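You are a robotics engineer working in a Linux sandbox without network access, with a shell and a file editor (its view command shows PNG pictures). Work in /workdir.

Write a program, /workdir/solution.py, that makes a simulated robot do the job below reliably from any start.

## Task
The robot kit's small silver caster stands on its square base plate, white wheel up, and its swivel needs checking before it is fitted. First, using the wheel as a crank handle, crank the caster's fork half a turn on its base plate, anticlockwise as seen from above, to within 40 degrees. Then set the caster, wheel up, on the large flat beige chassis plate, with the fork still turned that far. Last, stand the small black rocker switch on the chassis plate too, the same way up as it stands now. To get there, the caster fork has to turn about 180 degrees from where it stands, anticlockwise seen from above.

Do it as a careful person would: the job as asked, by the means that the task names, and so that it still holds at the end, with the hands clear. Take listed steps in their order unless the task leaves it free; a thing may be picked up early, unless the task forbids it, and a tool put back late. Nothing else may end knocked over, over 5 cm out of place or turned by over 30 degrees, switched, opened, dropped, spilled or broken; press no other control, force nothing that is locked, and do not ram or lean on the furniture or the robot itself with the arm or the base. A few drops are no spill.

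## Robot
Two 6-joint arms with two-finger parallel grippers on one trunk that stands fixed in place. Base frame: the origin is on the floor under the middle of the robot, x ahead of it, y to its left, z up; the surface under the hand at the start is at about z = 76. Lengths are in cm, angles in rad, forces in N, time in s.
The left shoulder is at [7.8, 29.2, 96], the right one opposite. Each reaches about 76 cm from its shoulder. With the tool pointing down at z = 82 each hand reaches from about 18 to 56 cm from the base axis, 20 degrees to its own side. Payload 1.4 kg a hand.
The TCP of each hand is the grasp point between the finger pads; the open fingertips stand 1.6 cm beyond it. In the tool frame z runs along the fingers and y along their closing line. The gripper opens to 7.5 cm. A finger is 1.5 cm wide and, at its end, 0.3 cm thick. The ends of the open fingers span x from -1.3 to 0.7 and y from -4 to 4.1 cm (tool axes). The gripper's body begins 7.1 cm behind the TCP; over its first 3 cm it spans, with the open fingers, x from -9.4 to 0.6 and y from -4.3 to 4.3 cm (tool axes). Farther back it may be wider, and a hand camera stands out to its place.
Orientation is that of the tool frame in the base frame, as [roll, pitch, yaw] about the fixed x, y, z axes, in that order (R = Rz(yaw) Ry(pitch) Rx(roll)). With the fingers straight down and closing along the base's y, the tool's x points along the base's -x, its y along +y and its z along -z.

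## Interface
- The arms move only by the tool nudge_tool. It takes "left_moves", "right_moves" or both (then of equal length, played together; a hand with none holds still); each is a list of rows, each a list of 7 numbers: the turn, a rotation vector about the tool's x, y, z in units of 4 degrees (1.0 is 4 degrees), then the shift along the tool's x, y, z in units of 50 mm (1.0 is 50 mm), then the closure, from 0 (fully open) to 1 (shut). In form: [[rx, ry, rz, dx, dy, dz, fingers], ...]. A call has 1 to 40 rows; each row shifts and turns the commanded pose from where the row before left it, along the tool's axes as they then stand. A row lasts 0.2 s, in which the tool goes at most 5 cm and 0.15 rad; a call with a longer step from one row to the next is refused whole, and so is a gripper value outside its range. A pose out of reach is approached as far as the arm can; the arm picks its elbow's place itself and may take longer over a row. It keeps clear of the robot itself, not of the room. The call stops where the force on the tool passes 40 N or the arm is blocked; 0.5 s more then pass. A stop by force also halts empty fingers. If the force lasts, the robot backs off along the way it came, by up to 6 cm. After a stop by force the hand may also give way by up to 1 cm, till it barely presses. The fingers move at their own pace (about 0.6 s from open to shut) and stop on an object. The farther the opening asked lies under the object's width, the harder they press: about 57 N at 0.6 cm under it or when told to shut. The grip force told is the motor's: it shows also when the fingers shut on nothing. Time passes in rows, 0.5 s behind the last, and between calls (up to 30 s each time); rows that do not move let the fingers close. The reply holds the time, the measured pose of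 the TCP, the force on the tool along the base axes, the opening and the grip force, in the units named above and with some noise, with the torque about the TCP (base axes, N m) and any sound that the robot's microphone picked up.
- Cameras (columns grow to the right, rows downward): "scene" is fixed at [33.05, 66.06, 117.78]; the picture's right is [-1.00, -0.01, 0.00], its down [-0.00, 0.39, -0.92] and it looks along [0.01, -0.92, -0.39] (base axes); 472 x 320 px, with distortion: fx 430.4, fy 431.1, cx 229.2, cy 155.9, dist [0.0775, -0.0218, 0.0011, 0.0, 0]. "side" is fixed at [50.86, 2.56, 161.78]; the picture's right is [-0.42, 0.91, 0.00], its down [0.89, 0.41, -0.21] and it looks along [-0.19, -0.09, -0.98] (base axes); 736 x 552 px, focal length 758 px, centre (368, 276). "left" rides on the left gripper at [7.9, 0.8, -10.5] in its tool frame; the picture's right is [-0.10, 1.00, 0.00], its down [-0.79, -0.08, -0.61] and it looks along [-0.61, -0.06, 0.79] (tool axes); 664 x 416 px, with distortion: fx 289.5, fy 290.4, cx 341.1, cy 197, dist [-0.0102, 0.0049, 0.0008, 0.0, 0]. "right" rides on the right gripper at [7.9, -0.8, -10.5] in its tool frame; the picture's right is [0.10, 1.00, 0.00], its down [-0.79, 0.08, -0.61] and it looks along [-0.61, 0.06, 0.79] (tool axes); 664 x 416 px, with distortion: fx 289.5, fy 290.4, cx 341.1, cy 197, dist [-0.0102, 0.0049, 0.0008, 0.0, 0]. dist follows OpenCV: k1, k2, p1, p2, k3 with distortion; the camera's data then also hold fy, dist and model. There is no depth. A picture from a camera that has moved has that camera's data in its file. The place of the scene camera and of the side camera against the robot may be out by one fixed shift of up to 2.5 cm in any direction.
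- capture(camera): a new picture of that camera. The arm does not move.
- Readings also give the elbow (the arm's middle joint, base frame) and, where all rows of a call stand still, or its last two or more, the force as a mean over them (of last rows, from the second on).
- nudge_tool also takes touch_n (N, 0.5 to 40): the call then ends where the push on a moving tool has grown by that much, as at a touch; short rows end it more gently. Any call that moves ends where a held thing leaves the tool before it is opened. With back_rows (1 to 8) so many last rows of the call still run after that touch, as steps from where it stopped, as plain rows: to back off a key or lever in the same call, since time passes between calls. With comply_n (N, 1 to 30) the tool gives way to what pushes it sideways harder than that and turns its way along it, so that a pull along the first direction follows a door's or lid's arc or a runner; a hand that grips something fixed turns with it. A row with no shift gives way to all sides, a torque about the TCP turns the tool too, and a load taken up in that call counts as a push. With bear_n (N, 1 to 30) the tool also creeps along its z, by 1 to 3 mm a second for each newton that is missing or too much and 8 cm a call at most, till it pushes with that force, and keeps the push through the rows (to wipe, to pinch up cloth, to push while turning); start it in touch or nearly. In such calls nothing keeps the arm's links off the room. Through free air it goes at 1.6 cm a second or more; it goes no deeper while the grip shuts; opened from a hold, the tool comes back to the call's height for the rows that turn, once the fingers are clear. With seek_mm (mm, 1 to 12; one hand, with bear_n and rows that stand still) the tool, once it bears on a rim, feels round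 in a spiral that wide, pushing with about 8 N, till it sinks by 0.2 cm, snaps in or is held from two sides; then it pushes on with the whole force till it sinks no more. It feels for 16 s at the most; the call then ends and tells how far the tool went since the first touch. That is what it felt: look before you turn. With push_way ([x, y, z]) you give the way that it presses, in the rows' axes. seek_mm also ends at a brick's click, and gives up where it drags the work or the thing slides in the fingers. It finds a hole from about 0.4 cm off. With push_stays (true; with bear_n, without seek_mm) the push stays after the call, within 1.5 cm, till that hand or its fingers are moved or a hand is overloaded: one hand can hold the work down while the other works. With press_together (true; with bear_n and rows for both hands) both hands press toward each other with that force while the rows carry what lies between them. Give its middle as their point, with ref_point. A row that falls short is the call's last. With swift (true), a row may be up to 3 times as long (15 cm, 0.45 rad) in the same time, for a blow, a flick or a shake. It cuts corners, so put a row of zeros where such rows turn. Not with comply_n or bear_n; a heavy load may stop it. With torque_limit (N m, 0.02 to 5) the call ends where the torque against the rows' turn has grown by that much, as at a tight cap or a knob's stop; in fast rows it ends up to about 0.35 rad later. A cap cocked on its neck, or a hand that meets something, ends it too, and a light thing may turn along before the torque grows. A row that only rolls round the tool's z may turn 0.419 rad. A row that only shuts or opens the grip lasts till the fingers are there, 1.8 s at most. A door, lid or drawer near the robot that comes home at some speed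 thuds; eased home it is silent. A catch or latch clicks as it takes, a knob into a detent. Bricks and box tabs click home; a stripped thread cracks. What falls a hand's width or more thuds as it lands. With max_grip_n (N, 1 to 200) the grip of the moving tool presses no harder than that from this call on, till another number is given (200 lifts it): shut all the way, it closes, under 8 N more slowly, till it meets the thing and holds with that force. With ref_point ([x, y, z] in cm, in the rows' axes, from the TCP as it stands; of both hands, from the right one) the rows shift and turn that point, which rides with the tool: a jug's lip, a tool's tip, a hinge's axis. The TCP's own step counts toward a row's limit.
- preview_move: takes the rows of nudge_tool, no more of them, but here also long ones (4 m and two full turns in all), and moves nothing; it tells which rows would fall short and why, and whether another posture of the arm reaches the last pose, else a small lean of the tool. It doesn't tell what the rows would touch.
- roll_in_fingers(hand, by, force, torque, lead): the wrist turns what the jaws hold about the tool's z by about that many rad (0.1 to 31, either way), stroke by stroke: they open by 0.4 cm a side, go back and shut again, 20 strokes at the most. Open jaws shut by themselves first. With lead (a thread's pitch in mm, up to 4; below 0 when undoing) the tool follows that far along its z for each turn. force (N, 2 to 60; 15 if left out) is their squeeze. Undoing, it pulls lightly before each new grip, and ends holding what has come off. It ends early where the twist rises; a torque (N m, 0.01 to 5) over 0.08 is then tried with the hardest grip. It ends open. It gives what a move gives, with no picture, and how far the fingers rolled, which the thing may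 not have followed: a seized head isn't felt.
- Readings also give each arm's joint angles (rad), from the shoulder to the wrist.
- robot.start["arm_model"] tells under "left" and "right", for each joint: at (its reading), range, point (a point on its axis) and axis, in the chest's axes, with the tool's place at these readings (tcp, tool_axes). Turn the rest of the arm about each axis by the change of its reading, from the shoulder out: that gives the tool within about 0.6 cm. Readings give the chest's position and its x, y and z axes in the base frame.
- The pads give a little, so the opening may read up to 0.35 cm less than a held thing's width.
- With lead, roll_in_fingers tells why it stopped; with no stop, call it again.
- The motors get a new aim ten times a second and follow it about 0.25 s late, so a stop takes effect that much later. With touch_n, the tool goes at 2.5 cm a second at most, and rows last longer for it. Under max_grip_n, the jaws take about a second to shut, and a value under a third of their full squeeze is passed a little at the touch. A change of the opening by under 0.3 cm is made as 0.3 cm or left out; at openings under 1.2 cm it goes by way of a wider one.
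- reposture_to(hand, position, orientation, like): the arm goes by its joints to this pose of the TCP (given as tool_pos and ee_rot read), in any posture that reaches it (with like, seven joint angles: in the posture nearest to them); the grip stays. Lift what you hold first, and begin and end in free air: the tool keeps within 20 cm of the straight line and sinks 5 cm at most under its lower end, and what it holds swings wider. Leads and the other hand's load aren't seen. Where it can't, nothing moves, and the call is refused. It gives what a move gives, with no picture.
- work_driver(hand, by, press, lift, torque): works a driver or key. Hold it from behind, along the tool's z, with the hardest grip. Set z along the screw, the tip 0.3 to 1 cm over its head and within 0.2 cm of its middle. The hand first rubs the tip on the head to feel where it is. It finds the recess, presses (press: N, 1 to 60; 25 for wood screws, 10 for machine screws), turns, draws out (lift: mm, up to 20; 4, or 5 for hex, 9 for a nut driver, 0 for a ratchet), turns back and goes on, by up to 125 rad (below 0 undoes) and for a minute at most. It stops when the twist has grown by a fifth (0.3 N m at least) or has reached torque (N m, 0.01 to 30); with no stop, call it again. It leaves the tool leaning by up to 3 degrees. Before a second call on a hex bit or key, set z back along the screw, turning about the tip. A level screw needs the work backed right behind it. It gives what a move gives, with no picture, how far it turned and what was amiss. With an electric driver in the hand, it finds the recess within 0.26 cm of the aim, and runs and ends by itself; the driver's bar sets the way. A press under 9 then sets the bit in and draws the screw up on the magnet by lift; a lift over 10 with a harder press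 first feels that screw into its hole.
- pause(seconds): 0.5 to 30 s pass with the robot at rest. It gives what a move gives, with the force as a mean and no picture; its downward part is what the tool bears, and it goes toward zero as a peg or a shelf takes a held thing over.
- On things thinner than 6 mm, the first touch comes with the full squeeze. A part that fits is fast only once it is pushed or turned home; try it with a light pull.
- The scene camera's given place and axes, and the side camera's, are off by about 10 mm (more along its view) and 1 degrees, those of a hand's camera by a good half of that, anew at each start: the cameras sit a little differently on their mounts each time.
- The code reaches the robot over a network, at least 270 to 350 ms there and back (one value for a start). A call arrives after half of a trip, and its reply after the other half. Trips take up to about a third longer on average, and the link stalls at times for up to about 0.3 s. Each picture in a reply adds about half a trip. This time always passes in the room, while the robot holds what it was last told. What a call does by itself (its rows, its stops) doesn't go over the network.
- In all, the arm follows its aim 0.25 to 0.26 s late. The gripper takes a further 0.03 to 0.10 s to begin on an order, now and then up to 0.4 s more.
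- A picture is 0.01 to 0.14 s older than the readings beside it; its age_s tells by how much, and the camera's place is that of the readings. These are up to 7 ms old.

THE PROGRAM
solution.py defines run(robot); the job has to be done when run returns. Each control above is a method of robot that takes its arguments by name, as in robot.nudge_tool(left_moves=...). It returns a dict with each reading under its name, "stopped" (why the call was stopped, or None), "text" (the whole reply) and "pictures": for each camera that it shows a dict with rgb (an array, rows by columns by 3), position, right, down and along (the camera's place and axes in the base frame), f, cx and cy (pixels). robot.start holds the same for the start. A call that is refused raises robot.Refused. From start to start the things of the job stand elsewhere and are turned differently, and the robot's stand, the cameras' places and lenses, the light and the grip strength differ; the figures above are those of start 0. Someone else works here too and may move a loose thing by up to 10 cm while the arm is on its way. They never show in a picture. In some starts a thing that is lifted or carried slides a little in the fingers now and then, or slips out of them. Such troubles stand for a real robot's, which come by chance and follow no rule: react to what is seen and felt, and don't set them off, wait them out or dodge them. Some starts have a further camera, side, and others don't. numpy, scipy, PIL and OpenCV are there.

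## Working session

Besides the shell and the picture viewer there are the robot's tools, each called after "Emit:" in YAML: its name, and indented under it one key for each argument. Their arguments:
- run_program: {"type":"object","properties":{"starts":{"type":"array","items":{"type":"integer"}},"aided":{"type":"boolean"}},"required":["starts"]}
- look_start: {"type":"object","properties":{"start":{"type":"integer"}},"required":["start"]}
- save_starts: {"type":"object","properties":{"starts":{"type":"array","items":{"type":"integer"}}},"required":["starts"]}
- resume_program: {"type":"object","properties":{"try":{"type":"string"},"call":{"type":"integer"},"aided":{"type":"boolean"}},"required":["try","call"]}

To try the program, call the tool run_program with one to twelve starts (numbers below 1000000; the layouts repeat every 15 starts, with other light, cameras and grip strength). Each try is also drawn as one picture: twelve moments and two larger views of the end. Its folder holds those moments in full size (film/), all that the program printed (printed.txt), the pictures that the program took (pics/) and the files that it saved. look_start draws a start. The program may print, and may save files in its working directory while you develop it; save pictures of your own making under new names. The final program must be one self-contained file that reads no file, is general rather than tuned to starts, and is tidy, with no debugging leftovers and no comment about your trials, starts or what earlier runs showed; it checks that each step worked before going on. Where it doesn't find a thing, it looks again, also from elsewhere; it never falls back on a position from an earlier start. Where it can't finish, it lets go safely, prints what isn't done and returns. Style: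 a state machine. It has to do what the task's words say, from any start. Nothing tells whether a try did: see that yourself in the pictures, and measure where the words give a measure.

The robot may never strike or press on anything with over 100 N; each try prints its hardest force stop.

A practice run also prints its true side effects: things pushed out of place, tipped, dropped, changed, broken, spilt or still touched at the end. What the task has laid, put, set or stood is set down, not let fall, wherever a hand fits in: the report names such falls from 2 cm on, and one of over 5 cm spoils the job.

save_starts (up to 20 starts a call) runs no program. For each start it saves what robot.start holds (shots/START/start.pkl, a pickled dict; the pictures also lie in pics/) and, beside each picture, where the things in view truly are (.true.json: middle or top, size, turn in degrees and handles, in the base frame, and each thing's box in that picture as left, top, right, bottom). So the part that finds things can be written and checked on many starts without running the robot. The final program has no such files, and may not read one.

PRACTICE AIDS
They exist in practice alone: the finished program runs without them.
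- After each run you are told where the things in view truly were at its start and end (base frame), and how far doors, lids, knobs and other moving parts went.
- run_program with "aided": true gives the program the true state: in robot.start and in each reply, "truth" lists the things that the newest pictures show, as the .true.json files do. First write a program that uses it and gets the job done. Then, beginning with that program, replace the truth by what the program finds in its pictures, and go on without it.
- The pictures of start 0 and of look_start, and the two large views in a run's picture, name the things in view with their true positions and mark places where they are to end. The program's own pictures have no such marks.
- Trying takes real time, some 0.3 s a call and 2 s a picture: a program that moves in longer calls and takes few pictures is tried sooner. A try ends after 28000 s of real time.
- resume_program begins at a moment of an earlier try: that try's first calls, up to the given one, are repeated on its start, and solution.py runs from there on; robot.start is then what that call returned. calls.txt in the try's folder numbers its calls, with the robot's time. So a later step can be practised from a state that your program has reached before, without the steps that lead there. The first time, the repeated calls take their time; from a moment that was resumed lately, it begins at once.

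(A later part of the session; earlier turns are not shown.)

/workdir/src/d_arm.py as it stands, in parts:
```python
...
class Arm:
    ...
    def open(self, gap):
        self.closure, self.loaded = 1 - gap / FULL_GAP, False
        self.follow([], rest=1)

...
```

Emit:
run_program:
  starts: [300,301,302,303,304,305,306,307,308,309,310,312]

```text
start 300: the program ran to its end; ended at 412 s after 238 calls; force stops 0; side effects: none; picture: runs/032_start300/film.png
truly, at the start (base frame, cm): caster fork middle [41.4, 8.0, 76.7], turned to -0.0 degrees (shut 0.0, open 360.0); caster middle [41.3, 8.1, 76.1], turned -110.0 degrees; chassis plate middle [45.4, -6.8, 76.1], turned -71.0 degrees; rocker switch middle [49.5, 9.6, 76.7], turned 27.0 degrees; caster wheel middle [42.5, 7.2, 78.0], turned to 0.0 degrees (shut 0.0, open 360.0); rocker middle [49.5, 9.6, 77.5], turned to 11.0 degrees (shut 11.0, open -11.0); sprung contact middle [65.0, 16.2, 78.9], slid to 0.0 (shut 0.0, open 0.3); test key middle [65.6, 10.6, 78.3], slid to -0.0 (shut 0.0, open 0.3); battery clip middle [64.0, 31.2, 76.3], turned -95.0 degrees; wire offcut middle [63.8, -8.2, 77.5], turned -104.0 degrees; battery lead middle [63.6, 34.8, 76.2]; steel parts dish middle [65.0, -8.5, 78.1], turned -90.0 degrees; cell tester middle [67.5, 13.2, 77.6], turned -90.0 degrees; ribbon end middle [67.7, 27.2, 76.3], turned to -0.0 degrees (shut 0.0, open 75.0); wire offcut middle [66.2, -8.8, 77.5], turned -80.0 degrees; ribbon end middle [67.8, 28.7, 76.3], turned to -0.0 degrees (shut 0.0, open 75.0)
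truly, at the end (base frame, cm): caster fork middle [43.9, -3.4, 77.0], turned to 176.6 degrees (shut 0.0, open 360.0); caster middle [44.0, -3.5, 76.4], turned -111.0 degrees; chassis plate middle [45.3, -6.9, 76.1], turned -71.0 degrees; rocker switch middle [47.5, -11.9, 77.0], turned 11.0 degrees; pliers middle [46.8, -51.7, 76.8], turned -20.0 degrees; sponge middle [41.0, -66.0, 77.6]; rocker middle [47.5, -11.9, 77.8], turned to 11.0 degrees (shut 11.0, open -11.0); battery lead middle [63.6, 34.8, 76.2]; battery clip middle [64.0, 31.2, 76.3], turned -95.0 degrees; kitchen scale tare button middle [50.4, -70.5, 77.9], slid to -0.0 (shut 0.0, open 0.2); solder reel middle [67.2, -37.6, 77.3], turned -90.0 degrees; kitchen scale middle [59.0, -65.0, 76.9], turned -90.0 degrees; soldering tile middle [66.5, -26.5, 76.3], turned -88.0 degrees; ribbon end middle [67.8, 28.7, 76.3], turned to -0.0 degrees (shut 0.0, open 75.0); ribbon end middle [67.7, 27.2, 76.3], turned to -0.0 degrees (shut 0.0, open 75.0); caster wheel middle [42.9, -2.5, 78.3], turned to 49.9 degrees (shut 0.0, open 360.0)
truly, parts that move: caster fork turns from 0 (shut) to 360 (open) degrees: -0 at the start, -0 to 180.3 on the way, 176.6 at the end; caster wheel turns from 0 (shut) to 360 (open) degrees: 0 at the start, -119.7 to 50 on the way, 49.9 at the end; rocker turns from 11 (shut) to -11 (open) degrees: 11 at the start, 11 to 11 on the way, 11 at the end; sprung contact slides from 0 (shut) to 3 (open) mm: 0 at the start, 0 to 0 on the way, 0 at the end; test key slides from 0 (shut) to 3 (open) mm: -0 at the start, -0 to -0 on the way, -0 at the end; ribbon end turns from 0 (shut) to 75 (open) degrees: -0 at the start, -0 to -0 on the way, -0 at the end; ribbon end turns from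 0 (shut) to 75 (open) degrees: -0 at the start, -0 to -0 on the way, -0 at the end; ribbon end turns from 0 (shut) to 75 (open) degrees: -0 at the start, -0 to -0 on the way, -0 at the end
SURVEY
INSPECT
CRANK
  the fork has turned 0 degrees
INSPECT
CRANK
  the fork has turned 58 degrees
INSPECT
CRANK
  the fork has turned 119 degrees
INSPECT
CARRY_CASTER
INSPECT
CARRY_SWITCH
INSPECT
CARRY_SWITCH
INSPECT
CHECK
INSPECT
INSPECT
Done: the fork is turned by 172 degrees; both parts stand on the plate.

start 301: the program ran to its end; ended at 469 s after 270 calls; force stops 0; side effects: none; picture: runs/032_start301/film.png
truly, at the start (base frame, cm): caster fork middle [50.7, 21.0, 76.7], turned to -0.0 degrees (shut 0.0, open 360.0); caster middle [50.6, 21.1, 76.1], turned -104.0 degrees; chassis plate middle [56.5, -19.6, 76.1], turned -78.0 degrees; rocker switch middle [46.8, 2.8, 76.7], turned -122.0 degrees; rocker middle [46.8, 2.8, 77.5], turned to 11.0 degrees (shut 11.0, open -11.0); caster wheel middle [51.9, 20.3, 78.0], turned to 0.0 degrees (shut 0.0, open 360.0)
truly, at the end (base frame, cm): caster fork middle [56.5, -18.0, 77.0], turned to 180.0 degrees (shut 0.0, open 360.0); caster middle [56.6, -17.9, 76.4], turned -31.0 degrees; chassis plate middle [56.5, -19.6, 76.1], turned -78.0 degrees; rocker switch middle [57.9, -26.0, 77.0], turned -167.0 degrees; pliers middle [56.8, -51.7, 76.8], turned -20.0 degrees; rocker middle [57.9, -26.0, 77.8], turned to 11.0 degrees (shut 11.0, open -11.0); caster wheel middle [55.5, -18.9, 78.3], turned to -9.4 degrees (shut 0.0, open 360.0); sponge middle [51.0, -66.0, 77.6]
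truly, parts that move: caster fork turns from 0 (shut) to 360 (open) degrees: -0 at the start, -0 to 183.5 on the way, 180 at the end; rocker turns from 11 (shut) to -11 (open) degrees: 11 at the start, 11 to 11 on the way, 11 at the end; caster wheel turns from 0 (shut) to 360 (open) degrees: 0 at the start, -164.5 to 92.9 on the way, -9.4 at the end; test key slides from 0 (shut) to 3 (open) mm: -0 at the start, -0 to -0 on the way, -0 at the end; ribbon end turns from 0 (shut) to 75 (open) degrees: -0 at the start, -0 to -0 on the way, -0 at the end; ribbon end turns from 0 (shut) to 75 (open) degrees: -0 at the start, -0 to -0 on the way, -0 at the end; ribbon span turns from 0 (shut) to 75 (open) degrees: -0.8 at the start, -0.8 to -0.8 on the way, -0.8 at the end; sprung contact slides from 0 (shut) to 3 (open) mm: 0 at the start, 0 to 0 on the way, 0 at the end
SURVEY
INSPECT
CRANK
  the fork has turned 0 degrees
INSPECT
CRANK
  the fork has turned 67 degrees
INSPECT
CRANK
  the fork has turned 116 degrees
INSPECT
CARRY_CASTER
INSPECT
CARRY_CASTER
INSPECT
CARRY_SWITCH
INSPECT
CHECK
INSPECT
INSPECT
Done: the fork is turned by 176 degrees; both parts stand on the plate.

start 302: the program ran to its end; ended at 524 s after 294 calls; force stops 0; side effects: none; picture: runs/032_start302/film.png
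truly, at the start (base frame, cm): caster fork middle [58.9, 14.2, 76.7], turned to -0.0 degrees (shut 0.0, open 360.0); caster middle [59.0, 14.1, 76.1], turned 70.0 degrees; chassis plate middle [46.1, -17.8, 76.1], turned 27.0 degrees; rocker switch middle [49.3, 12.2, 76.7], turned -148.0 degrees; rocker middle [49.3, 12.2, 77.5], turned to 11.0 degrees (shut 11.0, open -11.0); caster wheel middle [57.8, 15.0, 78.0], turned to 0.0 degrees (shut 0.0, open 360.0); wire offcut middle [68.8, -8.2, 77.5], turned -104.0 degrees
truly, at the end (base frame, cm): caster fork middle [44.7, -18.8, 77.0], turned to 183.4 degrees (shut 0.0, open 360.0); caster middle [44.6, -18.7, 76.4], turned 78.0 degrees; chassis plate middle [46.2, -17.8, 76.1], turned 27.0 degrees; rocker switch middle [51.1, -15.1, 77.0], turned -150.0 degrees; pliers middle [51.8, -51.8, 76.8], turned -20.0 degrees; caster wheel middle [46.0, -19.4, 78.4], turned to 330.8 degrees (shut 0.0, open 360.0); sponge middle [46.0, -66.0, 77.6]; rocker middle [51.1, -15.1, 77.8], turned to 11.0 degrees (shut 11.0, open -11.0); battery lead middle [68.6, 34.8, 76.2]; kitchen scale tare button middle [55.4, -70.5, 77.9], slid to -0.0 (shut 0.0, open 0.2); battery clip middle [69.0, 31.2, 76.3], turned -95.0 degrees; 9 volt battery middle [70.7, 42.3, 76.8], turned -90.0 degrees; AA battery middle [70.3, 46.2, 76.7], turned 0.0 degrees; AA battery middle [70.3, 47.6, 76.7], turned 0.0 degrees; AA battery middle [70.3, 49.1, 76.7], turned 0.0 degrees; solder reel middle [72.2, -37.6, 77.3], turned -90.0 degrees
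truly, parts that move: caster fork turns from 0 (shut) to 360 (open) degrees: -0 at the start, -0 to 185.9 on the way, 183.4 at the end; rocker turns from 11 (shut) to -11 (open) degrees: 11 at the start, 11 to 11 on the way, 11 at the end; caster wheel turns from 0 (shut) to 360 (open) degrees: 0 at the start, -0.5 to 331.5 on the way, 330.8 at the end; sprung contact slides from 0 (shut) to 3 (open) mm: 0 at the start, 0 to 0 on the way, 0 at the end; test key slides from 0 (shut) to 3 (open) mm: -0 at the start, -0 to -0 on the way, -0 at the end; ribbon end turns from 0 (shut) to 75 (open) degrees: -0 at the start, -0 to -0 on the way, -0 at the end; ribbon end turns from 0 (shut) to 75 (open) degrees: -0 at the start, -0 to -0 on the way, -0 at the end; ribbon span turns from 0 (shut) to 75 (open) degrees: -0.8 at the start, -0.8 to -0.8 on the way, -0.8 at the end
SURVEY
INSPECT
MAKE_ROOM
INSPECT
CRANK
  the fork has turned 1 degrees
INSPECT
CRANK
  the fork has turned 56 degrees
INSPECT
CRANK
  the fork has turned 123 degrees
INSPECT
CARRY_CASTER
INSPECT
CARRY_SWITCH
INSPECT
CARRY_SWITCH
INSPECT
CHECK
INSPECT
INSPECT
Done: the fork is turned by 178 degrees; both parts stand on the plate.

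start 303: the program ran to its end; ended at 424 s after 262 calls; force stops 0; side effects: none; picture: runs/032_start303/film.png
truly, at the start (base frame, cm): caster fork middle [50.5, -9.0, 76.7], turned to -0.0 degrees (shut 0.0, open 360.0); caster middle [50.4, -8.9, 76.1], turned -125.0 degrees; chassis plate middle [47.0, -19.6, 76.1], turned -1.0 degrees; rocker switch middle [52.6, -3.2, 76.7], turned 15.0 degrees; caster wheel middle [51.3, -10.1, 78.0], turned to 0.0 degrees (shut 0.0, open 360.0); rocker middle [52.6, -3.2, 77.5], turned to 11.0 degrees (shut 11.0, open -11.0); sprung contact middle [70.0, 11.2, 78.9], slid to 0.0 (shut 0.0, open 0.3); test key middle [70.6, 5.6, 78.3], slid to -0.0 (shut 0.0, open 0.3); wire offcut middle [68.8, -13.2, 77.5], turned -104.0 degrees; pliers middle [51.8, -56.8, 76.8], turned -20.0 degrees; wire offcut middle [70.0, -13.5, 77.5], turned -92.0 degrees; steel parts dish middle [70.0, -13.5, 78.1], turned -90.0 degrees
truly, at the end (base frame, cm): caster fork middle [45.4, -19.3, 77.0], turned to 179.3 degrees (shut 0.0, open 360.0); caster middle [45.5, -19.4, 76.4], turned -129.0 degrees; chassis plate middle [47.0, -19.6, 76.1], turned -1.0 degrees; rocker switch middle [53.0, -19.9, 77.0], turned 15.0 degrees; caster wheel middle [44.7, -18.1, 78.3], turned to -285.1 degrees (shut 0.0, open 360.0); pliers middle [51.8, -56.8, 76.8], turned -20.0 degrees; rocker middle [53.0, -19.9, 77.8], turned to 11.0 degrees (shut 11.0, open -11.0); sponge middle [46.0, -71.0, 77.6]; battery lead middle [68.6, 29.8, 76.2]; AA battery middle [70.3, 41.2, 76.7], turned 0.0 degrees; AA battery middle [70.3, 42.6, 76.7], turned 0.0 degrees; AA battery middle [70.3, 44.1, 76.7], turned 0.0 degrees; 9 volt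 battery middle [70.7, 37.3, 76.8], turned -90.0 degrees; AA battery middle [70.3, 45.5, 76.7], turned 0.0 degrees; red lead middle [69.7, 50.8, 77.1]; battery clip middle [69.0, 26.2, 76.3], turned -95.0 degrees
truly, parts that move: caster fork turns from 0 (shut) to 360 (open) degrees: -0 at the start, -0 to 179.3 on the way, 179.3 at the end; caster wheel turns from 0 (shut) to 360 (open) degrees: 0 at the start, -286 to 76.8 on the way, -285.1 at the end; rocker turns from 11 (shut) to -11 (open) degrees: 11 at the start, 11 to 11 on the way, 11 at the end; sprung contact slides from 0 (shut) to 3 (open) mm: 0 at the start, 0 to 0 on the way, 0 at the end; test key slides from 0 (shut) to 3 (open) mm: -0 at the start, -0 to -0 on the way, -0 at the end; ribbon end turns from 0 (shut) to 75 (open) degrees: -0 at the start, -0 to -0 on the way, -0 at the end; ribbon end turns from 0 (shut) to 75 (open) degrees: -0 at the start, -0 to -0 on the way, -0 at the end; ribbon span turns from 0 (shut) to 75 (open) degrees: -0.8 at the start, -0.8 to -0.8 on the way, -0.8 at the end
SURVEY
INSPECT
CRANK
  the fork has turned 0 degrees
INSPECT
MAKE_ROOM
INSPECT
CRANK
  the fork has turned 62 degrees
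INSPECT
CRANK
  the fork has turned 108 degrees
INSPECT
CRANK
  the fork has turned 139 degrees
INSPECT
CARRY_CASTER
INSPECT
CARRY_SWITCH
INSPECT
CHECK
INSPECT
INSPECT
Done: the fork is turned by 179 degrees; both parts stand on the plate.

start 304: the program ran to its end; ended at 346 s after 206 calls; force stops 0; side effects: none; picture: runs/032_start304/film.png
truly, at the start (base frame, cm): caster fork middle [42.2, 5.9, 76.7], turned to -0.0 degrees (shut 0.0, open 360.0); caster middle [42.3, 6.0, 76.1], turned 171.0 degrees; chassis plate middle [44.6, -20.4, 76.1], turned 105.0 degrees; rocker switch middle [48.1, 0.5, 76.7], turned 136.0 degrees; caster wheel middle [41.6, 4.6, 78.0], turned to 0.0 degrees (shut 0.0, open 360.0); rocker middle [48.1, 0.5, 77.5], turned to 11.0 degrees (shut 11.0, open -11.0); wire offcut middle [63.8, -13.2, 77.5], turned -104.0 degrees; sprung contact middle [65.0, 11.2, 78.9], slid to 0.0 (shut 0.0, open 0.3); wire offcut middle [65.0, -13.5, 77.5], turned -92.0 degrees; steel parts dish middle [65.0, -13.5, 78.1], turned -90.0 degrees; test key middle [65.6, 5.6, 78.3], slid to -0.0 (shut 0.0, open 0.3); wire offcut middle [66.2, -13.8, 77.5], turned -80.0 degrees; cell tester middle [67.5, 8.2, 77.6], turned -90.0 degrees; ribbon end middle [67.7, 22.2, 76.3], turned to -0.0 degrees (shut 0.0, open 75.0); ribbon end middle [67.8, 23.7, 76.3], turned to -0.0 degrees (shut 0.0, open 75.0); cross screwdriver middle [70.0, -0.5, 77.5], turned -4.0 degrees
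truly, at the end (base frame, cm): caster fork middle [46.0, -21.7, 77.0], turned to 176.9 degrees (shut 0.0, open 360.0); caster middle [46.0, -21.9, 76.4], turned 164.0 degrees; chassis plate middle [44.6, -20.4, 76.1], turned 105.0 degrees; rocker switch middle [43.7, -15.2, 77.0], turned -179.0 degrees; pliers middle [46.8, -56.8, 76.8], turned -20.0 degrees; caster wheel middle [46.8, -20.6, 78.3], turned to 54.3 degrees (shut 0.0, open 360.0); rocker middle [43.6, -15.2, 77.8], turned to 11.0 degrees (shut 11.0, open -11.0); solder wire middle [63.2, -43.7, 78.0], turned to 0.0 degrees (shut 0.0, open 70.0); sponge middle [41.0, -71.0, 77.6]; battery lead middle [63.6, 29.8, 76.2]; solder reel middle [67.2, -42.6, 77.3], turned -90.0 degrees; battery clip middle [64.0, 26.2, 76.3], turned -95.0 degrees; soldering tile middle [66.5, -31.5, 76.3], turned -88.0 degrees; barrel plug middle [66.4, 32.5, 76.4], turned -89.0 degrees; servo plug middle [68.8, 30.8, 76.1], turned -80.0 degrees; ribbon end middle [67.8, 23.7, 76.3], turned to -0.0 degrees (shut 0.0, open 75.0)
truly, parts that move: caster fork turns from 0 (shut) to 360 (open) degrees: -0 at the start, -0 to 181.5 on the way, 176.9 at the end; caster wheel turns from 0 (shut) to 360 (open) degrees: 0 at the start, -10.3 to 121 on the way, 54.3 at the end; rocker turns from 11 (shut) to -11 (open) degrees: 11 at the start, 11 to 11 on the way, 11 at the end; sprung contact slides from 0 (shut) to 3 (open) mm: 0 at the start, 0 to 0 on the way, 0 at the end; test key slides from 0 (shut) to 3 (open) mm: -0 at the start, -0 to -0 on the way, -0 at the end; ribbon end turns from 0 (shut) to 75 (open) degrees: -0 at the start, -0 to -0 on the way, -0 at the end; ribbon end turns from 0 (shut) to 75 (open) degrees: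 -0 at the start, -0 to -0 on the way, -0 at the end; solder wire turns from 0 (shut) to 70 (open) degrees: 0 at the start, 0 to 0 on the way, 0 at the end
SURVEY
INSPECT
CRANK
  the fork has turned 0 degrees
INSPECT
CRANK
  the fork has turned 60 degrees
INSPECT
CRANK
  the fork has turned 117 degrees
INSPECT
CARRY_CASTER
INSPECT
CARRY_SWITCH
INSPECT
CHECK
INSPECT
INSPECT
Done: the fork is turned by 179 degrees; both parts stand on the plate.

start 305: the program ran to its end; ended at 424 s after 252 calls; force stops 0; side effects: none; picture: runs/032_start305/film.png
truly, at the start (base frame, cm): caster fork middle [54.9, -0.8, 76.7], turned to -0.0 degrees (shut 0.0, open 360.0); caster middle [54.8, -0.8, 76.1], turned -75.0 degrees; chassis plate middle [46.2, -18.7, 76.1], turned 157.0 degrees; rocker switch middle [38.8, 10.4, 76.7], turned 19.0 degrees; rocker middle [38.8, 10.4, 77.5], turned to 11.0 degrees (shut 11.0, open -11.0); caster wheel middle [56.3, -0.9, 78.0], turned to 0.0 degrees (shut 0.0, open 360.0); sprung contact middle [70.0, 11.2, 78.9], slid to 0.0 (shut 0.0, open 0.3); wire offcut middle [68.8, -13.2, 77.5], turned -104.0 degrees; battery clip middle [69.0, 26.2, 76.3], turned -95.0 degrees; battery lead middle [68.6, 29.8, 76.2]; wire offcut middle [70.0, -13.5, 77.5], turned -92.0 degrees; steel parts dish middle [70.0, -13.5, 78.1], turned -90.0 degrees; test key middle [70.6, 5.6, 78.3], slid to -0.0 (shut 0.0, open 0.3); wire offcut middle [71.2, -13.8, 77.5], turned -80.0 degrees; ribbon end middle [72.7, 22.2, 76.3], turned to -0.0 degrees (shut 0.0, open 75.0); ribbon end middle [72.8, 23.7, 76.3], turned to -0.0 degrees (shut 0.0, open 75.0)
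truly, at the end (base frame, cm): caster fork middle [48.6, -19.6, 77.0], turned to 190.1 degrees (shut 0.0, open 360.0); caster middle [48.7, -19.6, 76.4], turned -81.0 degrees; chassis plate middle [46.2, -18.7, 76.1], turned 157.0 degrees; rocker switch middle [41.4, -16.7, 77.0], turned 3.0 degrees; caster wheel middle [47.2, -19.7, 78.3], turned to 76.9 degrees (shut 0.0, open 360.0); rocker middle [41.4, -16.7, 77.8], turned to 11.0 degrees (shut 11.0, open -11.0); pliers middle [51.8, -56.8, 76.8], turned -20.0 degrees; sponge middle [46.0, -71.0, 77.6]; AA battery middle [70.3, 41.2, 76.7], turned 0.0 degrees; battery lead middle [68.6, 29.8, 76.2]; AA battery middle [70.3, 42.6, 76.7], turned 0.0 degrees; AA battery middle [70.3, 44.1, 76.7], turned 0.0 degrees; 9 volt battery middle [70.7, 37.3, 76.8], turned -90.0 degrees; AA battery middle [70.3, 45.5, 76.7], turned 0.0 degrees; red lead middle [69.7, 50.8, 77.1]; solder reel middle [72.2, -42.6, 77.3], turned -90.0 degrees
truly, parts that move: caster fork turns from 0 (shut) to 360 (open) degrees: -0 at the start, -1 to 190.1 on the way, 190.1 at the end; rocker turns from 11 (shut) to -11 (open) degrees: 11 at the start, 11 to 11 on the way, 11 at the end; caster wheel turns from 0 (shut) to 360 (open) degrees: 0 at the start, -75.9 to 76.9 on the way, 76.9 at the end; sprung contact slides from 0 (shut) to 3 (open) mm: 0 at the start, 0 to 0 on the way, 0 at the end; test key slides from 0 (shut) to 3 (open) mm: -0 at the start, -0 to -0 on the way, -0 at the end; ribbon end turns from 0 (shut) to 75 (open) degrees: -0 at the start, -0 to -0 on the way, -0 at the end; ribbon end turns from 0 (shut) to 75 (open) degrees: -0 at the start, -0 to -0 on the way, -0 at the end; ribbon span turns from 0 (shut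) to 75 (open) degrees: -0.8 at the start, -0.8 to -0.8 on the way, -0.8 at the end
SURVEY
INSPECT
MAKE_ROOM
INSPECT
CRANK
  the fork has turned 3 degrees
INSPECT
CRANK
  the fork has turned 61 degrees
INSPECT
CRANK
  the fork has turned 120 degrees
INSPECT
CARRY_CASTER
INSPECT
CARRY_SWITCH
INSPECT
CHECK
INSPECT
INSPECT
Done: the fork is turned by 190 degrees; both parts stand on the plate.

start 306: the program ran to its end; ended at 428 s after 244 calls; force stops 0; side effects: none; picture: runs/032_start306/film.png
truly, at the start (base frame, cm): caster fork middle [46.6, 11.2, 76.7], turned to -0.0 degrees (shut 0.0, open 360.0); caster middle [46.6, 11.1, 76.1], turned 35.0 degrees; chassis plate middle [47.3, -11.9, 76.1], turned 83.0 degrees; rocker switch middle [47.1, 5.7, 76.7], turned -70.0 degrees; caster wheel middle [46.1, 12.5, 78.0], turned to 0.0 degrees (shut 0.0, open 360.0); rocker middle [47.1, 5.7, 77.5], turned to 11.0 degrees (shut 11.0, open -11.0); sprung contact middle [65.0, 16.2, 78.9], slid to 0.0 (shut 0.0, open 0.3); test key middle [65.6, 10.6, 78.3], slid to -0.0 (shut 0.0, open 0.3); cell tester middle [67.5, 13.2, 77.6], turned -90.0 degrees; battery clip middle [64.0, 31.2, 76.3], turned -95.0 degrees; battery lead middle [63.6, 34.8, 76.2]; ribbon end middle [67.7, 27.2, 76.3], turned to -0.0 degrees (shut 0.0, open 75.0); cross screwdriver middle [70.0, 4.5, 77.5], turned -4.0 degrees; ribbon end middle [67.8, 28.7, 76.3], turned to -0.0 degrees (shut 0.0, open 75.0); wire offcut middle [63.8, -8.2, 77.5], turned -104.0 degrees; ribbon span middle [70.6, 27.8, 76.4], turned to -0.8 degrees (shut 0.0, open 75.0)
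truly, at the end (base frame, cm): caster fork middle [47.5, -13.9, 77.0], turned to 176.4 degrees (shut 0.0, open 360.0); caster middle [47.4, -13.7, 76.4], turned 45.0 degrees; chassis plate middle [47.4, -11.9, 76.1], turned 83.0 degrees; rocker switch middle [48.2, -5.5, 77.0], turned -100.0 degrees; pliers middle [46.8, -51.8, 76.8], turned -20.0 degrees; sponge middle [41.0, -66.0, 77.6]; caster wheel middle [48.0, -15.1, 78.4], turned to 593.5 degrees (shut 0.0, open 360.0); battery lead middle [63.6, 34.8, 76.2]; battery clip middle [64.0, 31.2, 76.3], turned -95.0 degrees; 9 volt battery middle [65.7, 42.3, 76.8], turned -90.0 degrees; AA battery middle [65.3, 46.2, 76.7], turned 0.0 degrees; AA battery middle [65.3, 47.6, 76.7], turned 0.0 degrees; AA battery middle [65.3, 49.1, 76.7], turned 0.0 degrees; AA battery middle [65.3, 50.5, 76.7], turned 0.0 degrees; barrel plug middle [66.4, 37.5, 76.4], turned -89.0 degrees; kitchen scale tare button middle [50.4, -70.5, 77.9], slid to -0.0 (shut 0.0, open 0.2)
truly, parts that move: caster fork turns from 0 (shut) to 360 (open) degrees: -0 at the start, -6 to 181.3 on the way, 176.4 at the end; caster wheel turns from 0 (shut) to 360 (open) degrees: 0 at the start, -3.1 to 593.6 on the way, 593.5 at the end; rocker turns from 11 (shut) to -11 (open) degrees: 11 at the start, 11 to 11 on the way, 11 at the end; sprung contact slides from 0 (shut) to 3 (open) mm: 0 at the start, 0 to 0 on the way, 0 at the end; test key slides from 0 (shut) to 3 (open) mm: -0 at the start, -0 to -0 on the way, -0 at the end; ribbon end turns from 0 (shut) to 75 (open) degrees: -0 at the start, -0 to -0 on the way, -0 at the end; ribbon end turns from 0 (shut) to 75 (open) degrees: -0 at the start, -0 to -0 on the way, -0 at the end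; ribbon span turns from 0 (shut) to 75 (open) degrees: -0.8 at the start, -0.8 to -0.8 on the way, -0.8 at the end
SURVEY
INSPECT
MAKE_ROOM
INSPECT
CRANK
  the fork has turned -3 degrees
INSPECT
CRANK
  the fork has turned 52 degrees
INSPECT
CRANK
  the fork has turned 124 degrees
INSPECT
CARRY_CASTER
  setback: the caster has been moved
INSPECT
CARRY_CASTER
INSPECT
CARRY_SWITCH
INSPECT
CHECK
INSPECT
INSPECT
Done: the fork is turned by 179 degrees; both parts stand on the plate.

start 307: the program ran to its end; ended at 458 s after 276 calls; force stops 0; side effects: none; picture: runs/032_start307/film.png
truly, at the start (base frame, cm): caster fork middle [60.4, 20.9, 76.7], turned to -0.0 degrees (shut 0.0, open 360.0); caster middle [60.5, 20.8, 76.1], turned 44.0 degrees; chassis plate middle [48.8, -21.4, 76.1], turned -122.0 degrees; rocker switch middle [41.9, 12.7, 76.7], turned 49.0 degrees; rocker middle [41.9, 12.7, 77.5], turned to 11.0 degrees (shut 11.0, open -11.0); caster wheel middle [59.8, 22.1, 78.0], turned to 0.0 degrees (shut 0.0, open 360.0); sprung contact middle [70.0, 16.2, 78.9], slid to 0.0 (shut 0.0, open 0.3); battery clip middle [69.0, 31.2, 76.3], turned -95.0 degrees; battery lead middle [68.6, 34.8, 76.2]; test key middle [70.6, 10.6, 78.3], slid to -0.0 (shut 0.0, open 0.3)
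truly, at the end (base frame, cm): caster fork middle [50.4, -19.8, 77.0], turned to 183.5 degrees (shut 0.0, open 360.0); caster middle [50.3, -19.7, 76.4], turned 54.0 degrees; chassis plate middle [48.8, -21.4, 76.1], turned -122.0 degrees; rocker switch middle [46.0, -26.2, 77.0], turned 50.0 degrees; rocker middle [46.1, -26.2, 77.8], turned to 11.0 degrees (shut 11.0, open -11.0); pliers middle [51.8, -51.8, 76.8], turned -20.0 degrees; caster wheel middle [51.2, -20.8, 78.4], turned to 676.9 degrees (shut 0.0, open 360.0); sponge middle [46.0, -66.0, 77.6]; battery lead middle [68.6, 34.8, 76.2]; kitchen scale tare button middle [55.4, -70.5, 77.9], slid to -0.0 (shut 0.0, open 0.2); battery clip middle [69.0, 31.2, 76.3], turned -95.0 degrees; 9 volt battery middle [70.7, 42.3, 76.8], turned -90.0 degrees; AA battery middle [70.3, 46.2, 76.7], turned 0.0 degrees; AA battery middle [70.3, 47.6, 76.7], turned 0.0 degrees; AA battery middle [70.3, 49.1, 76.7], turned 0.0 degrees; solder reel middle [72.2, -37.6, 77.3], turned -90.0 degrees
truly, parts that move: caster fork turns from 0 (shut) to 360 (open) degrees: -0 at the start, -6.2 to 184.9 on the way, 183.5 at the end; rocker turns from 11 (shut) to -11 (open) degrees: 11 at the start, 11 to 11 on the way, 11 at the end; caster wheel turns from 0 (shut) to 360 (open) degrees: 0 at the start, 0 to 679.4 on the way, 676.9 at the end; sprung contact slides from 0 (shut) to 3 (open) mm: 0 at the start, 0 to 0 on the way, 0 at the end; test key slides from 0 (shut) to 3 (open) mm: -0 at the start, -0 to -0 on the way, -0 at the end; ribbon end turns from 0 (shut) to 75 (open) degrees: -0 at the start, -0 to -0 on the way, -0 at the end; ribbon end turns from 0 (shut) to 75 (open) degrees: -0 at the start, -0 to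 -0 on the way, -0 at the end; ribbon end turns from 0 (shut) to 75 (open) degrees: -0 at the start, -0 to -0 on the way, -0 at the end
SURVEY
INSPECT
MAKE_ROOM
INSPECT
CRANK
  the fork has turned -5 degrees
INSPECT
CRANK
  the fork has turned 54 degrees
INSPECT
CRANK
  the fork has turned 98 degrees
INSPECT
CRANK
  the fork has turned 148 degrees
INSPECT
CARRY_CASTER
INSPECT
CARRY_SWITCH
INSPECT
CHECK
INSPECT
INSPECT
Done: the fork is turned by 182 degrees; both parts stand on the plate.

start 308: the program ran to its end; ended at 357 s after 210 calls; force stops 0; side effects: none; picture: runs/032_start308/film.png
truly, at the start (base frame, cm): caster fork middle [38.1, 10.3, 76.7], turned to -0.0 degrees (shut 0.0, open 360.0); caster middle [38.2, 10.2, 76.1], turned 39.0 degrees; chassis plate middle [41.9, -13.6, 76.1], turned -120.0 degrees; rocker switch middle [51.6, 1.2, 76.7], turned 110.0 degrees; caster wheel middle [37.6, 11.6, 78.0], turned to 0.0 degrees (shut 0.0, open 360.0); rocker middle [51.6, 1.2, 77.5], turned to 11.0 degrees (shut 11.0, open -11.0); wire offcut middle [63.8, -8.2, 77.5], turned -104.0 degrees; wire offcut middle [65.0, -8.5, 77.5], turned -92.0 degrees; steel parts dish middle [65.0, -8.5, 78.1], turned -90.0 degrees; wire offcut middle [66.2, -8.8, 77.5], turned -80.0 degrees; soldering tile middle [66.5, -26.5, 76.3], turned -88.0 degrees; pliers middle [46.8, -51.8, 76.8], turned -20.0 degrees; solder reel middle [67.2, -37.6, 77.3], turned -90.0 degrees; cross screwdriver middle [70.0, 4.5, 77.5], turned -4.0 degrees; sprung contact middle [65.0, 16.2, 78.9], slid to 0.0 (shut 0.0, open 0.3); test key middle [65.6, 10.6, 78.3], slid to -0.0 (shut 0.0, open 0.3)
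truly, at the end (base frame, cm): caster fork middle [43.4, -11.9, 77.0], turned to 175.0 degrees (shut 0.0, open 360.0); caster middle [43.4, -11.8, 76.4], turned 29.0 degrees; chassis plate middle [42.0, -13.5, 76.1], turned -120.0 degrees; rocker switch middle [39.7, -18.8, 77.0], turned 111.0 degrees; pliers middle [46.8, -51.8, 76.8], turned -20.0 degrees; rocker middle [39.7, -18.8, 77.8], turned to 11.0 degrees (shut 11.0, open -11.0); sponge middle [41.0, -66.0, 77.6]; caster wheel middle [43.5, -13.3, 78.3], turned to 421.3 degrees (shut 0.0, open 360.0); 9 volt battery middle [65.7, 42.3, 76.8], turned -90.0 degrees; AA battery middle [65.3, 46.2, 76.7], turned 0.0 degrees; AA battery middle [65.3, 47.6, 76.7], turned 0.0 degrees; AA battery middle [65.3, 49.1, 76.7], turned 0.0 degrees; solder reel middle [67.2, -37.6, 77.3], turned -90.0 degrees; AA battery middle [65.3, 50.5, 76.7], turned 0.0 degrees; kitchen scale tare button middle [50.4, -70.5, 77.9], slid to -0.0 (shut 0.0, open 0.2); red lead middle [64.7, 55.8, 77.1]
truly, parts that move: caster fork turns from 0 (shut) to 360 (open) degrees: -0 at the start, -0 to 180.1 on the way, 175 at the end; caster wheel turns from 0 (shut) to 360 (open) degrees: 0 at the start, -1.6 to 450 on the way, 421.3 at the end; rocker turns from 11 (shut) to -11 (open) degrees: 11 at the start, 11 to 11 on the way, 11 at the end; sprung contact slides from 0 (shut) to 3 (open) mm: 0 at the start, 0 to 0 on the way, 0 at the end; test key slides from 0 (shut) to 3 (open) mm: -0 at the start, -0 to -0 on the way, -0 at the end; ribbon end turns from 0 (shut) to 75 (open) degrees: -0 at the start, -0 to -0 on the way, -0 at the end; ribbon end turns from 0 (shut) to 75 (open) degrees: -0 at the start, -0 to -0 on the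 way, -0 at the end; ribbon span turns from 0 (shut) to 75 (open) degrees: -0.8 at the start, -0.8 to -0.8 on the way, -0.8 at the end
SURVEY
INSPECT
CRANK
  the fork has turned 0 degrees
INSPECT
CRANK
  the fork has turned 52 degrees
INSPECT
CRANK
  the fork has turned 118 degrees
INSPECT
CARRY_CASTER
INSPECT
CARRY_SWITCH
INSPECT
CHECK
INSPECT
INSPECT
Done: the fork is turned by 172 degrees; both parts stand on the plate.

start 309: the program ran to its end; ended at 437 s after 246 calls; force stops 0; side effects: none; picture: runs/032_start309/film.png
truly, at the start (base frame, cm): caster fork middle [50.2, 7.2, 76.7], turned to -0.0 degrees (shut 0.0, open 360.0); caster middle [50.1, 7.3, 76.1], turned -96.0 degrees; chassis plate middle [53.0, -12.7, 76.1], turned -90.0 degrees; rocker switch middle [43.8, -4.9, 76.7], turned 144.0 degrees; rocker middle [43.8, -4.9, 77.5], turned to 11.0 degrees (shut 11.0, open -11.0); caster wheel middle [51.5, 6.7, 78.0], turned to 0.0 degrees (shut 0.0, open 360.0)
truly, at the end (base frame, cm): caster fork middle [53.0, -8.9, 77.0], turned to 185.0 degrees (shut 0.0, open 360.0); caster middle [53.0, -9.0, 76.4], turned -127.0 degrees; chassis plate middle [52.9, -12.7, 76.1], turned -90.0 degrees; rocker switch middle [53.3, -18.0, 77.0], turned 144.0 degrees; pliers middle [51.8, -51.8, 76.8], turned -20.0 degrees; sponge middle [46.0, -66.0, 77.6]; rocker middle [53.2, -18.0, 77.8], turned to 11.0 degrees (shut 11.0, open -11.0); caster wheel middle [52.1, -7.9, 78.3], turned to -221.4 degrees (shut 0.0, open 360.0); battery lead middle [68.6, 34.8, 76.2]; kitchen scale tare button middle [55.4, -70.5, 77.9], slid to -0.0 (shut 0.0, open 0.2); battery clip middle [69.0, 31.2, 76.3], turned -95.0 degrees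; solder reel middle [72.2, -37.6, 77.3], turned -90.0 degrees; kitchen scale middle [64.0, -65.0, 76.9], turned -90.0 degrees
truly, parts that move: caster fork turns from 0 (shut) to 360 (open) degrees: -0 at the start, -7.3 to 185.1 on the way, 185 at the end; rocker turns from 11 (shut) to -11 (open) degrees: 11 at the start, 11 to 11 on the way, 11 at the end; caster wheel turns from 0 (shut) to 360 (open) degrees: 0 at the start, -271.5 to 0 on the way, -221.4 at the end; sprung contact slides from 0 (shut) to 3 (open) mm: 0 at the start, 0 to 0 on the way, 0 at the end; test key slides from 0 (shut) to 3 (open) mm: -0 at the start, -0 to -0 on the way, -0 at the end; ribbon end turns from 0 (shut) to 75 (open) degrees: -0 at the start, -0 to -0 on the way, -0 at the end; ribbon end turns from 0 (shut) to 75 (open) degrees: -0 at the start, -0 to -0 on the way, -0 at the end; ribbon end turns from 0 (shut) to 75 (open) degrees: -0 at the start, -0 to -0 on the way, -0 at the end
SURVEY
INSPECT
CRANK
  the fork has turned 0 degrees
  setback: the caster has been moved
INSPECT
CRANK
  the fork has turned -7 degrees
INSPECT
CRANK
  the fork has turned 42 degrees
INSPECT
CRANK
  the fork has turned 92 degrees
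INSPECT
CRANK
  the fork has turned 131 degrees
INSPECT
CARRY_CASTER
INSPECT
CARRY_SWITCH
INSPECT
CHECK
INSPECT
INSPECT
Done: the fork is turned by 181 degrees; both parts stand on the plate.

start 310: the program ran to its end; ended at 352 s after 203 calls; force stops 0; side effects: none; picture: runs/032_start310/film.png
truly, at the start (base frame, cm): caster fork middle [45.9, 21.7, 76.7], turned to -0.0 degrees (shut 0.0, open 360.0); caster middle [45.8, 21.8, 76.1], turned -121.0 degrees; chassis plate middle [42.1, -14.6, 76.1], turned 108.0 degrees; rocker switch middle [40.0, 6.9, 76.7], turned 32.0 degrees; rocker middle [40.0, 6.9, 77.5], turned to 11.0 degrees (shut 11.0, open -11.0); caster wheel middle [46.8, 20.7, 78.0], turned to 0.0 degrees (shut 0.0, open 360.0); steel parts dish middle [65.0, -8.5, 78.1], turned -90.0 degrees; sprung contact middle [65.0, 16.2, 78.9], slid to 0.0 (shut 0.0, open 0.3); battery clip middle [64.0, 31.2, 76.3], turned -95.0 degrees; battery lead middle [63.6, 34.8, 76.2]; test key middle [65.6, 10.6, 78.3], slid to -0.0 (shut 0.0, open 0.3); ribbon end middle [67.7, 27.2, 76.3], turned to -0.0 degrees (shut 0.0, open 75.0); cell tester middle [67.5, 13.2, 77.6], turned -90.0 degrees; ribbon end middle [67.8, 28.7, 76.3], turned to -0.0 degrees (shut 0.0, open 75.0); soldering tile middle [66.5, -26.5, 76.3], turned -88.0 degrees; cross screwdriver middle [70.0, 4.5, 77.5], turned -4.0 degrees
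truly, at the end (base frame, cm): caster fork middle [43.0, -17.3, 77.0], turned to 186.8 degrees (shut 0.0, open 360.0); caster middle [43.1, -17.4, 76.4], turned -130.0 degrees; chassis plate middle [41.9, -14.6, 76.1], turned 109.0 degrees; rocker switch middle [40.3, -9.2, 77.0], turned 18.0 degrees; pliers middle [46.8, -51.8, 76.8], turned -20.0 degrees; caster wheel middle [42.1, -16.3, 78.3], turned to 169.2 degrees (shut 0.0, open 360.0); sponge middle [41.0, -66.0, 77.6]; rocker middle [40.3, -9.2, 77.8], turned to 11.0 degrees (shut 11.0, open -11.0); battery lead middle [63.6, 34.8, 76.2]; battery clip middle [64.0, 31.2, 76.3], turned -95.0 degrees; 9 volt battery middle [65.7, 42.3, 76.8], turned -90.0 degrees; AA battery middle [65.3, 46.2, 76.7], turned 0.0 degrees; AA battery middle [65.3, 47.6, 76.7], turned 0.0 degrees; solder reel middle [67.2, -37.6, 77.3], turned -90.0 degrees; AA battery middle [65.3, 49.1, 76.7], turned 0.0 degrees; kitchen scale tare button middle [50.4, -70.5, 77.9], slid to -0.0 (shut 0.0, open 0.2)
truly, parts that move: caster fork turns from 0 (shut) to 360 (open) degrees: -0 at the start, -0 to 189.7 on the way, 186.8 at the end; rocker turns from 11 (shut) to -11 (open) degrees: 11 at the start, 11 to 11 on the way, 11 at the end; caster wheel turns from 0 (shut) to 360 (open) degrees: 0 at the start, -17.7 to 169.3 on the way, 169.2 at the end; sprung contact slides from 0 (shut) to 3 (open) mm: 0 at the start, 0 to 0 on the way, 0 at the end; test key slides from 0 (shut) to 3 (open) mm: -0 at the start, -0 to -0 on the way, -0 at the end; ribbon end turns from 0 (shut) to 75 (open) degrees: -0 at the start, -0 to -0 on the way, -0 at the end; ribbon end turns from 0 (shut) to 75 (open) degrees: -0 at the start, -0 to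 -0 on the way, -0 at the end; ribbon end turns from 0 (shut) to 75 (open) degrees: -0 at the start, -0 to -0 on the way, -0 at the end
SURVEY
INSPECT
CRANK
  the fork has turned 0 degrees
INSPECT
CRANK
  the fork has turned 61 degrees
INSPECT
CRANK
  the fork has turned 117 degrees
INSPECT
CARRY_CASTER
INSPECT
CARRY_SWITCH
INSPECT
CHECK
INSPECT
INSPECT
Done: the fork is turned by 188 degrees; both parts stand on the plate.

start 312: the program ran to its end; ended at 476 s after 252 calls; force stops 0; side effects: none; picture: runs/032_start312/film.png
truly, at the start (base frame, cm): caster fork middle [65.9, 5.7, 76.7], turned to -0.0 degrees (shut 0.0, open 360.0); caster middle [66.0, 5.7, 76.1], turned 88.0 degrees; chassis plate middle [57.4, -8.5, 76.1], turned -86.0 degrees; rocker switch middle [44.0, -3.2, 76.7], turned -89.0 degrees; rocker middle [44.0, -3.2, 77.5], turned to 11.0 degrees (shut 11.0, open -11.0); caster wheel middle [64.6, 6.2, 78.0], turned to 0.0 degrees (shut 0.0, open 360.0); sprung contact middle [75.0, 16.2, 78.9], slid to 0.0 (shut 0.0, open 0.3); test key middle [75.6, 10.6, 78.3], slid to -0.0 (shut 0.0, open 0.3)
truly, at the end (base frame, cm): caster fork middle [57.8, -5.9, 77.0], turned to 161.7 degrees (shut 0.0, open 360.0); caster middle [57.7, -6.0, 76.4], turned 150.0 degrees; chassis plate middle [57.4, -8.5, 76.1], turned -86.0 degrees; rocker switch middle [58.1, -14.0, 77.0], turned -90.0 degrees; pliers middle [56.8, -51.8, 76.8], turned -20.0 degrees; sponge middle [51.0, -66.0, 77.6]; rocker middle [58.1, -14.0, 77.8], turned to 11.0 degrees (shut 11.0, open -11.0)
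truly, parts that move: caster fork turns from 0 (shut) to 360 (open) degrees: -0 at the start, -14.5 to 178.9 on the way, 161.7 at the end; rocker turns from 11 (shut) to -11 (open) degrees: 11 at the start, 11 to 11 on the way, 11 at the end; caster wheel turns from 0 (shut) to 360 (open) degrees: 0 at the start, -1.3 to 61.5 on the way, 61.1 at the end; sprung contact slides from 0 (shut) to 3 (open) mm: 0 at the start, 0 to 0 on the way, 0 at the end; test key slides from 0 (shut) to 3 (open) mm: -0 at the start, -0 to -0 on the way, -0 at the end; ribbon end turns from 0 (shut) to 75 (open) degrees: -0 at the start, -0 to -0 on the way, -0 at the end; ribbon end turns from 0 (shut) to 75 (open) degrees: -0 at the start, -0 to -0 on the way, -0 at the end; ribbon end turns from 0 (shut) to 75 (open) degrees: -0 at the start, -0 to -0 on the way, -0 at the end
SURVEY
INSPECT
MAKE_ROOM
INSPECT
CRANK
  the fork has turned -4 degrees
INSPECT
CRANK
  the fork has turned 56 degrees
INSPECT
CRANK
  the fork has turned 125 degrees
INSPECT
CARRY_CASTER
INSPECT
CARRY_SWITCH
INSPECT
CHECK
INSPECT
INSPECT
Done: the fork is turned by 165 degrees; both parts stand on the plate.
```

View /workdir/runs/032_start312/film.png

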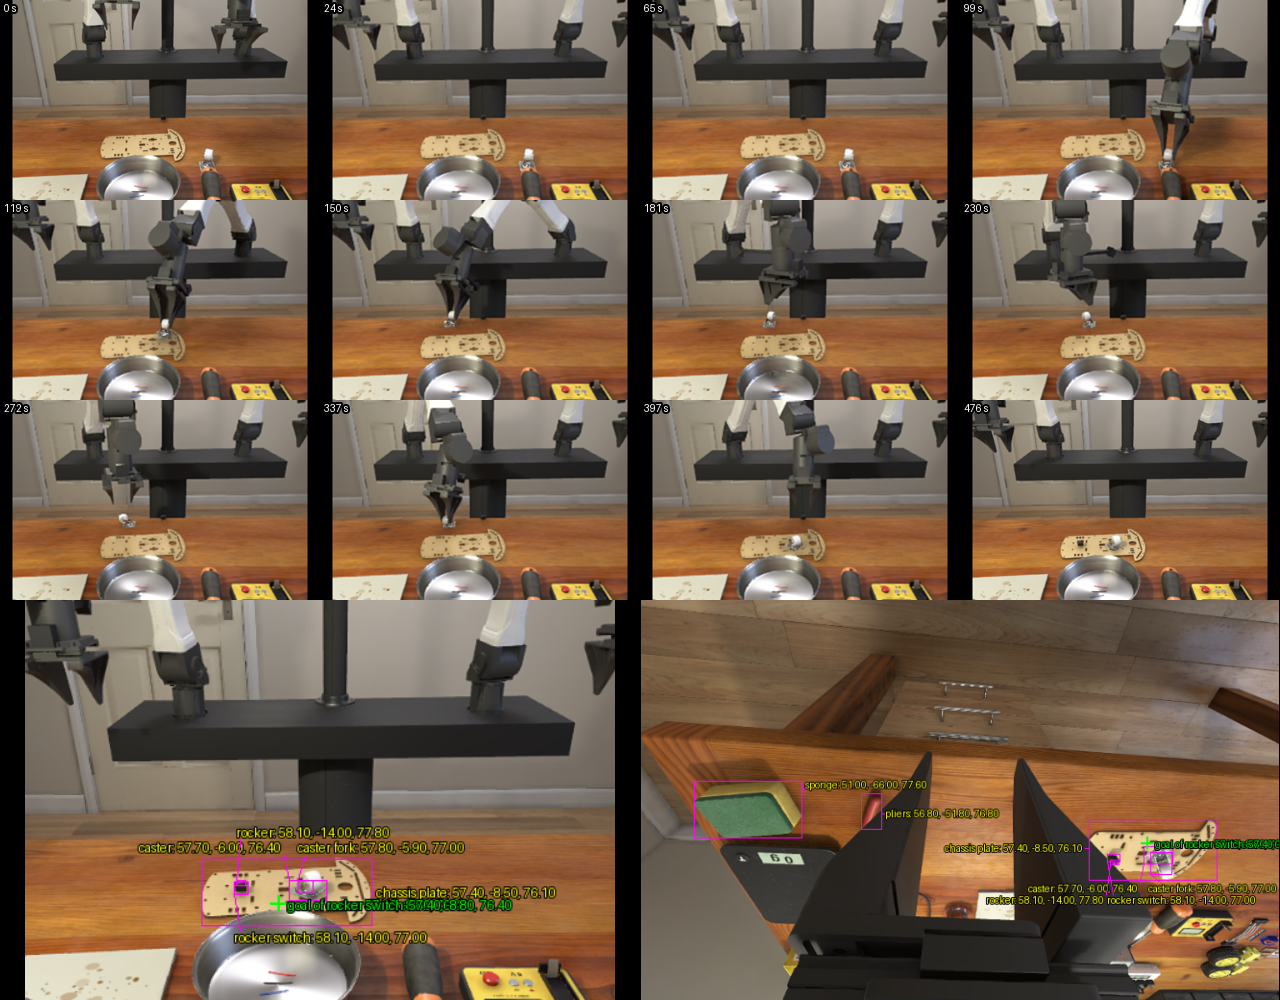

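```bash
cd /workdir; ls runs/032_start312 runs/032_start312/film; python -c "
from PIL import Image
print(Image.open('runs/032_start312/film.png').size)"
```

```text
runs/032_start312:
calls.txt
film
film.png
pics
printed.txt
solution.py

runs/032_start312/film:
00_0s.png
01_24s.png
02_65s.png
03_99s.png
04_119s.png
05_150s.png
06_181s.png
07_230s.png
08_272s.png
09_337s.png
10_397s.png
11_476s.png
(1280, 1000)
```

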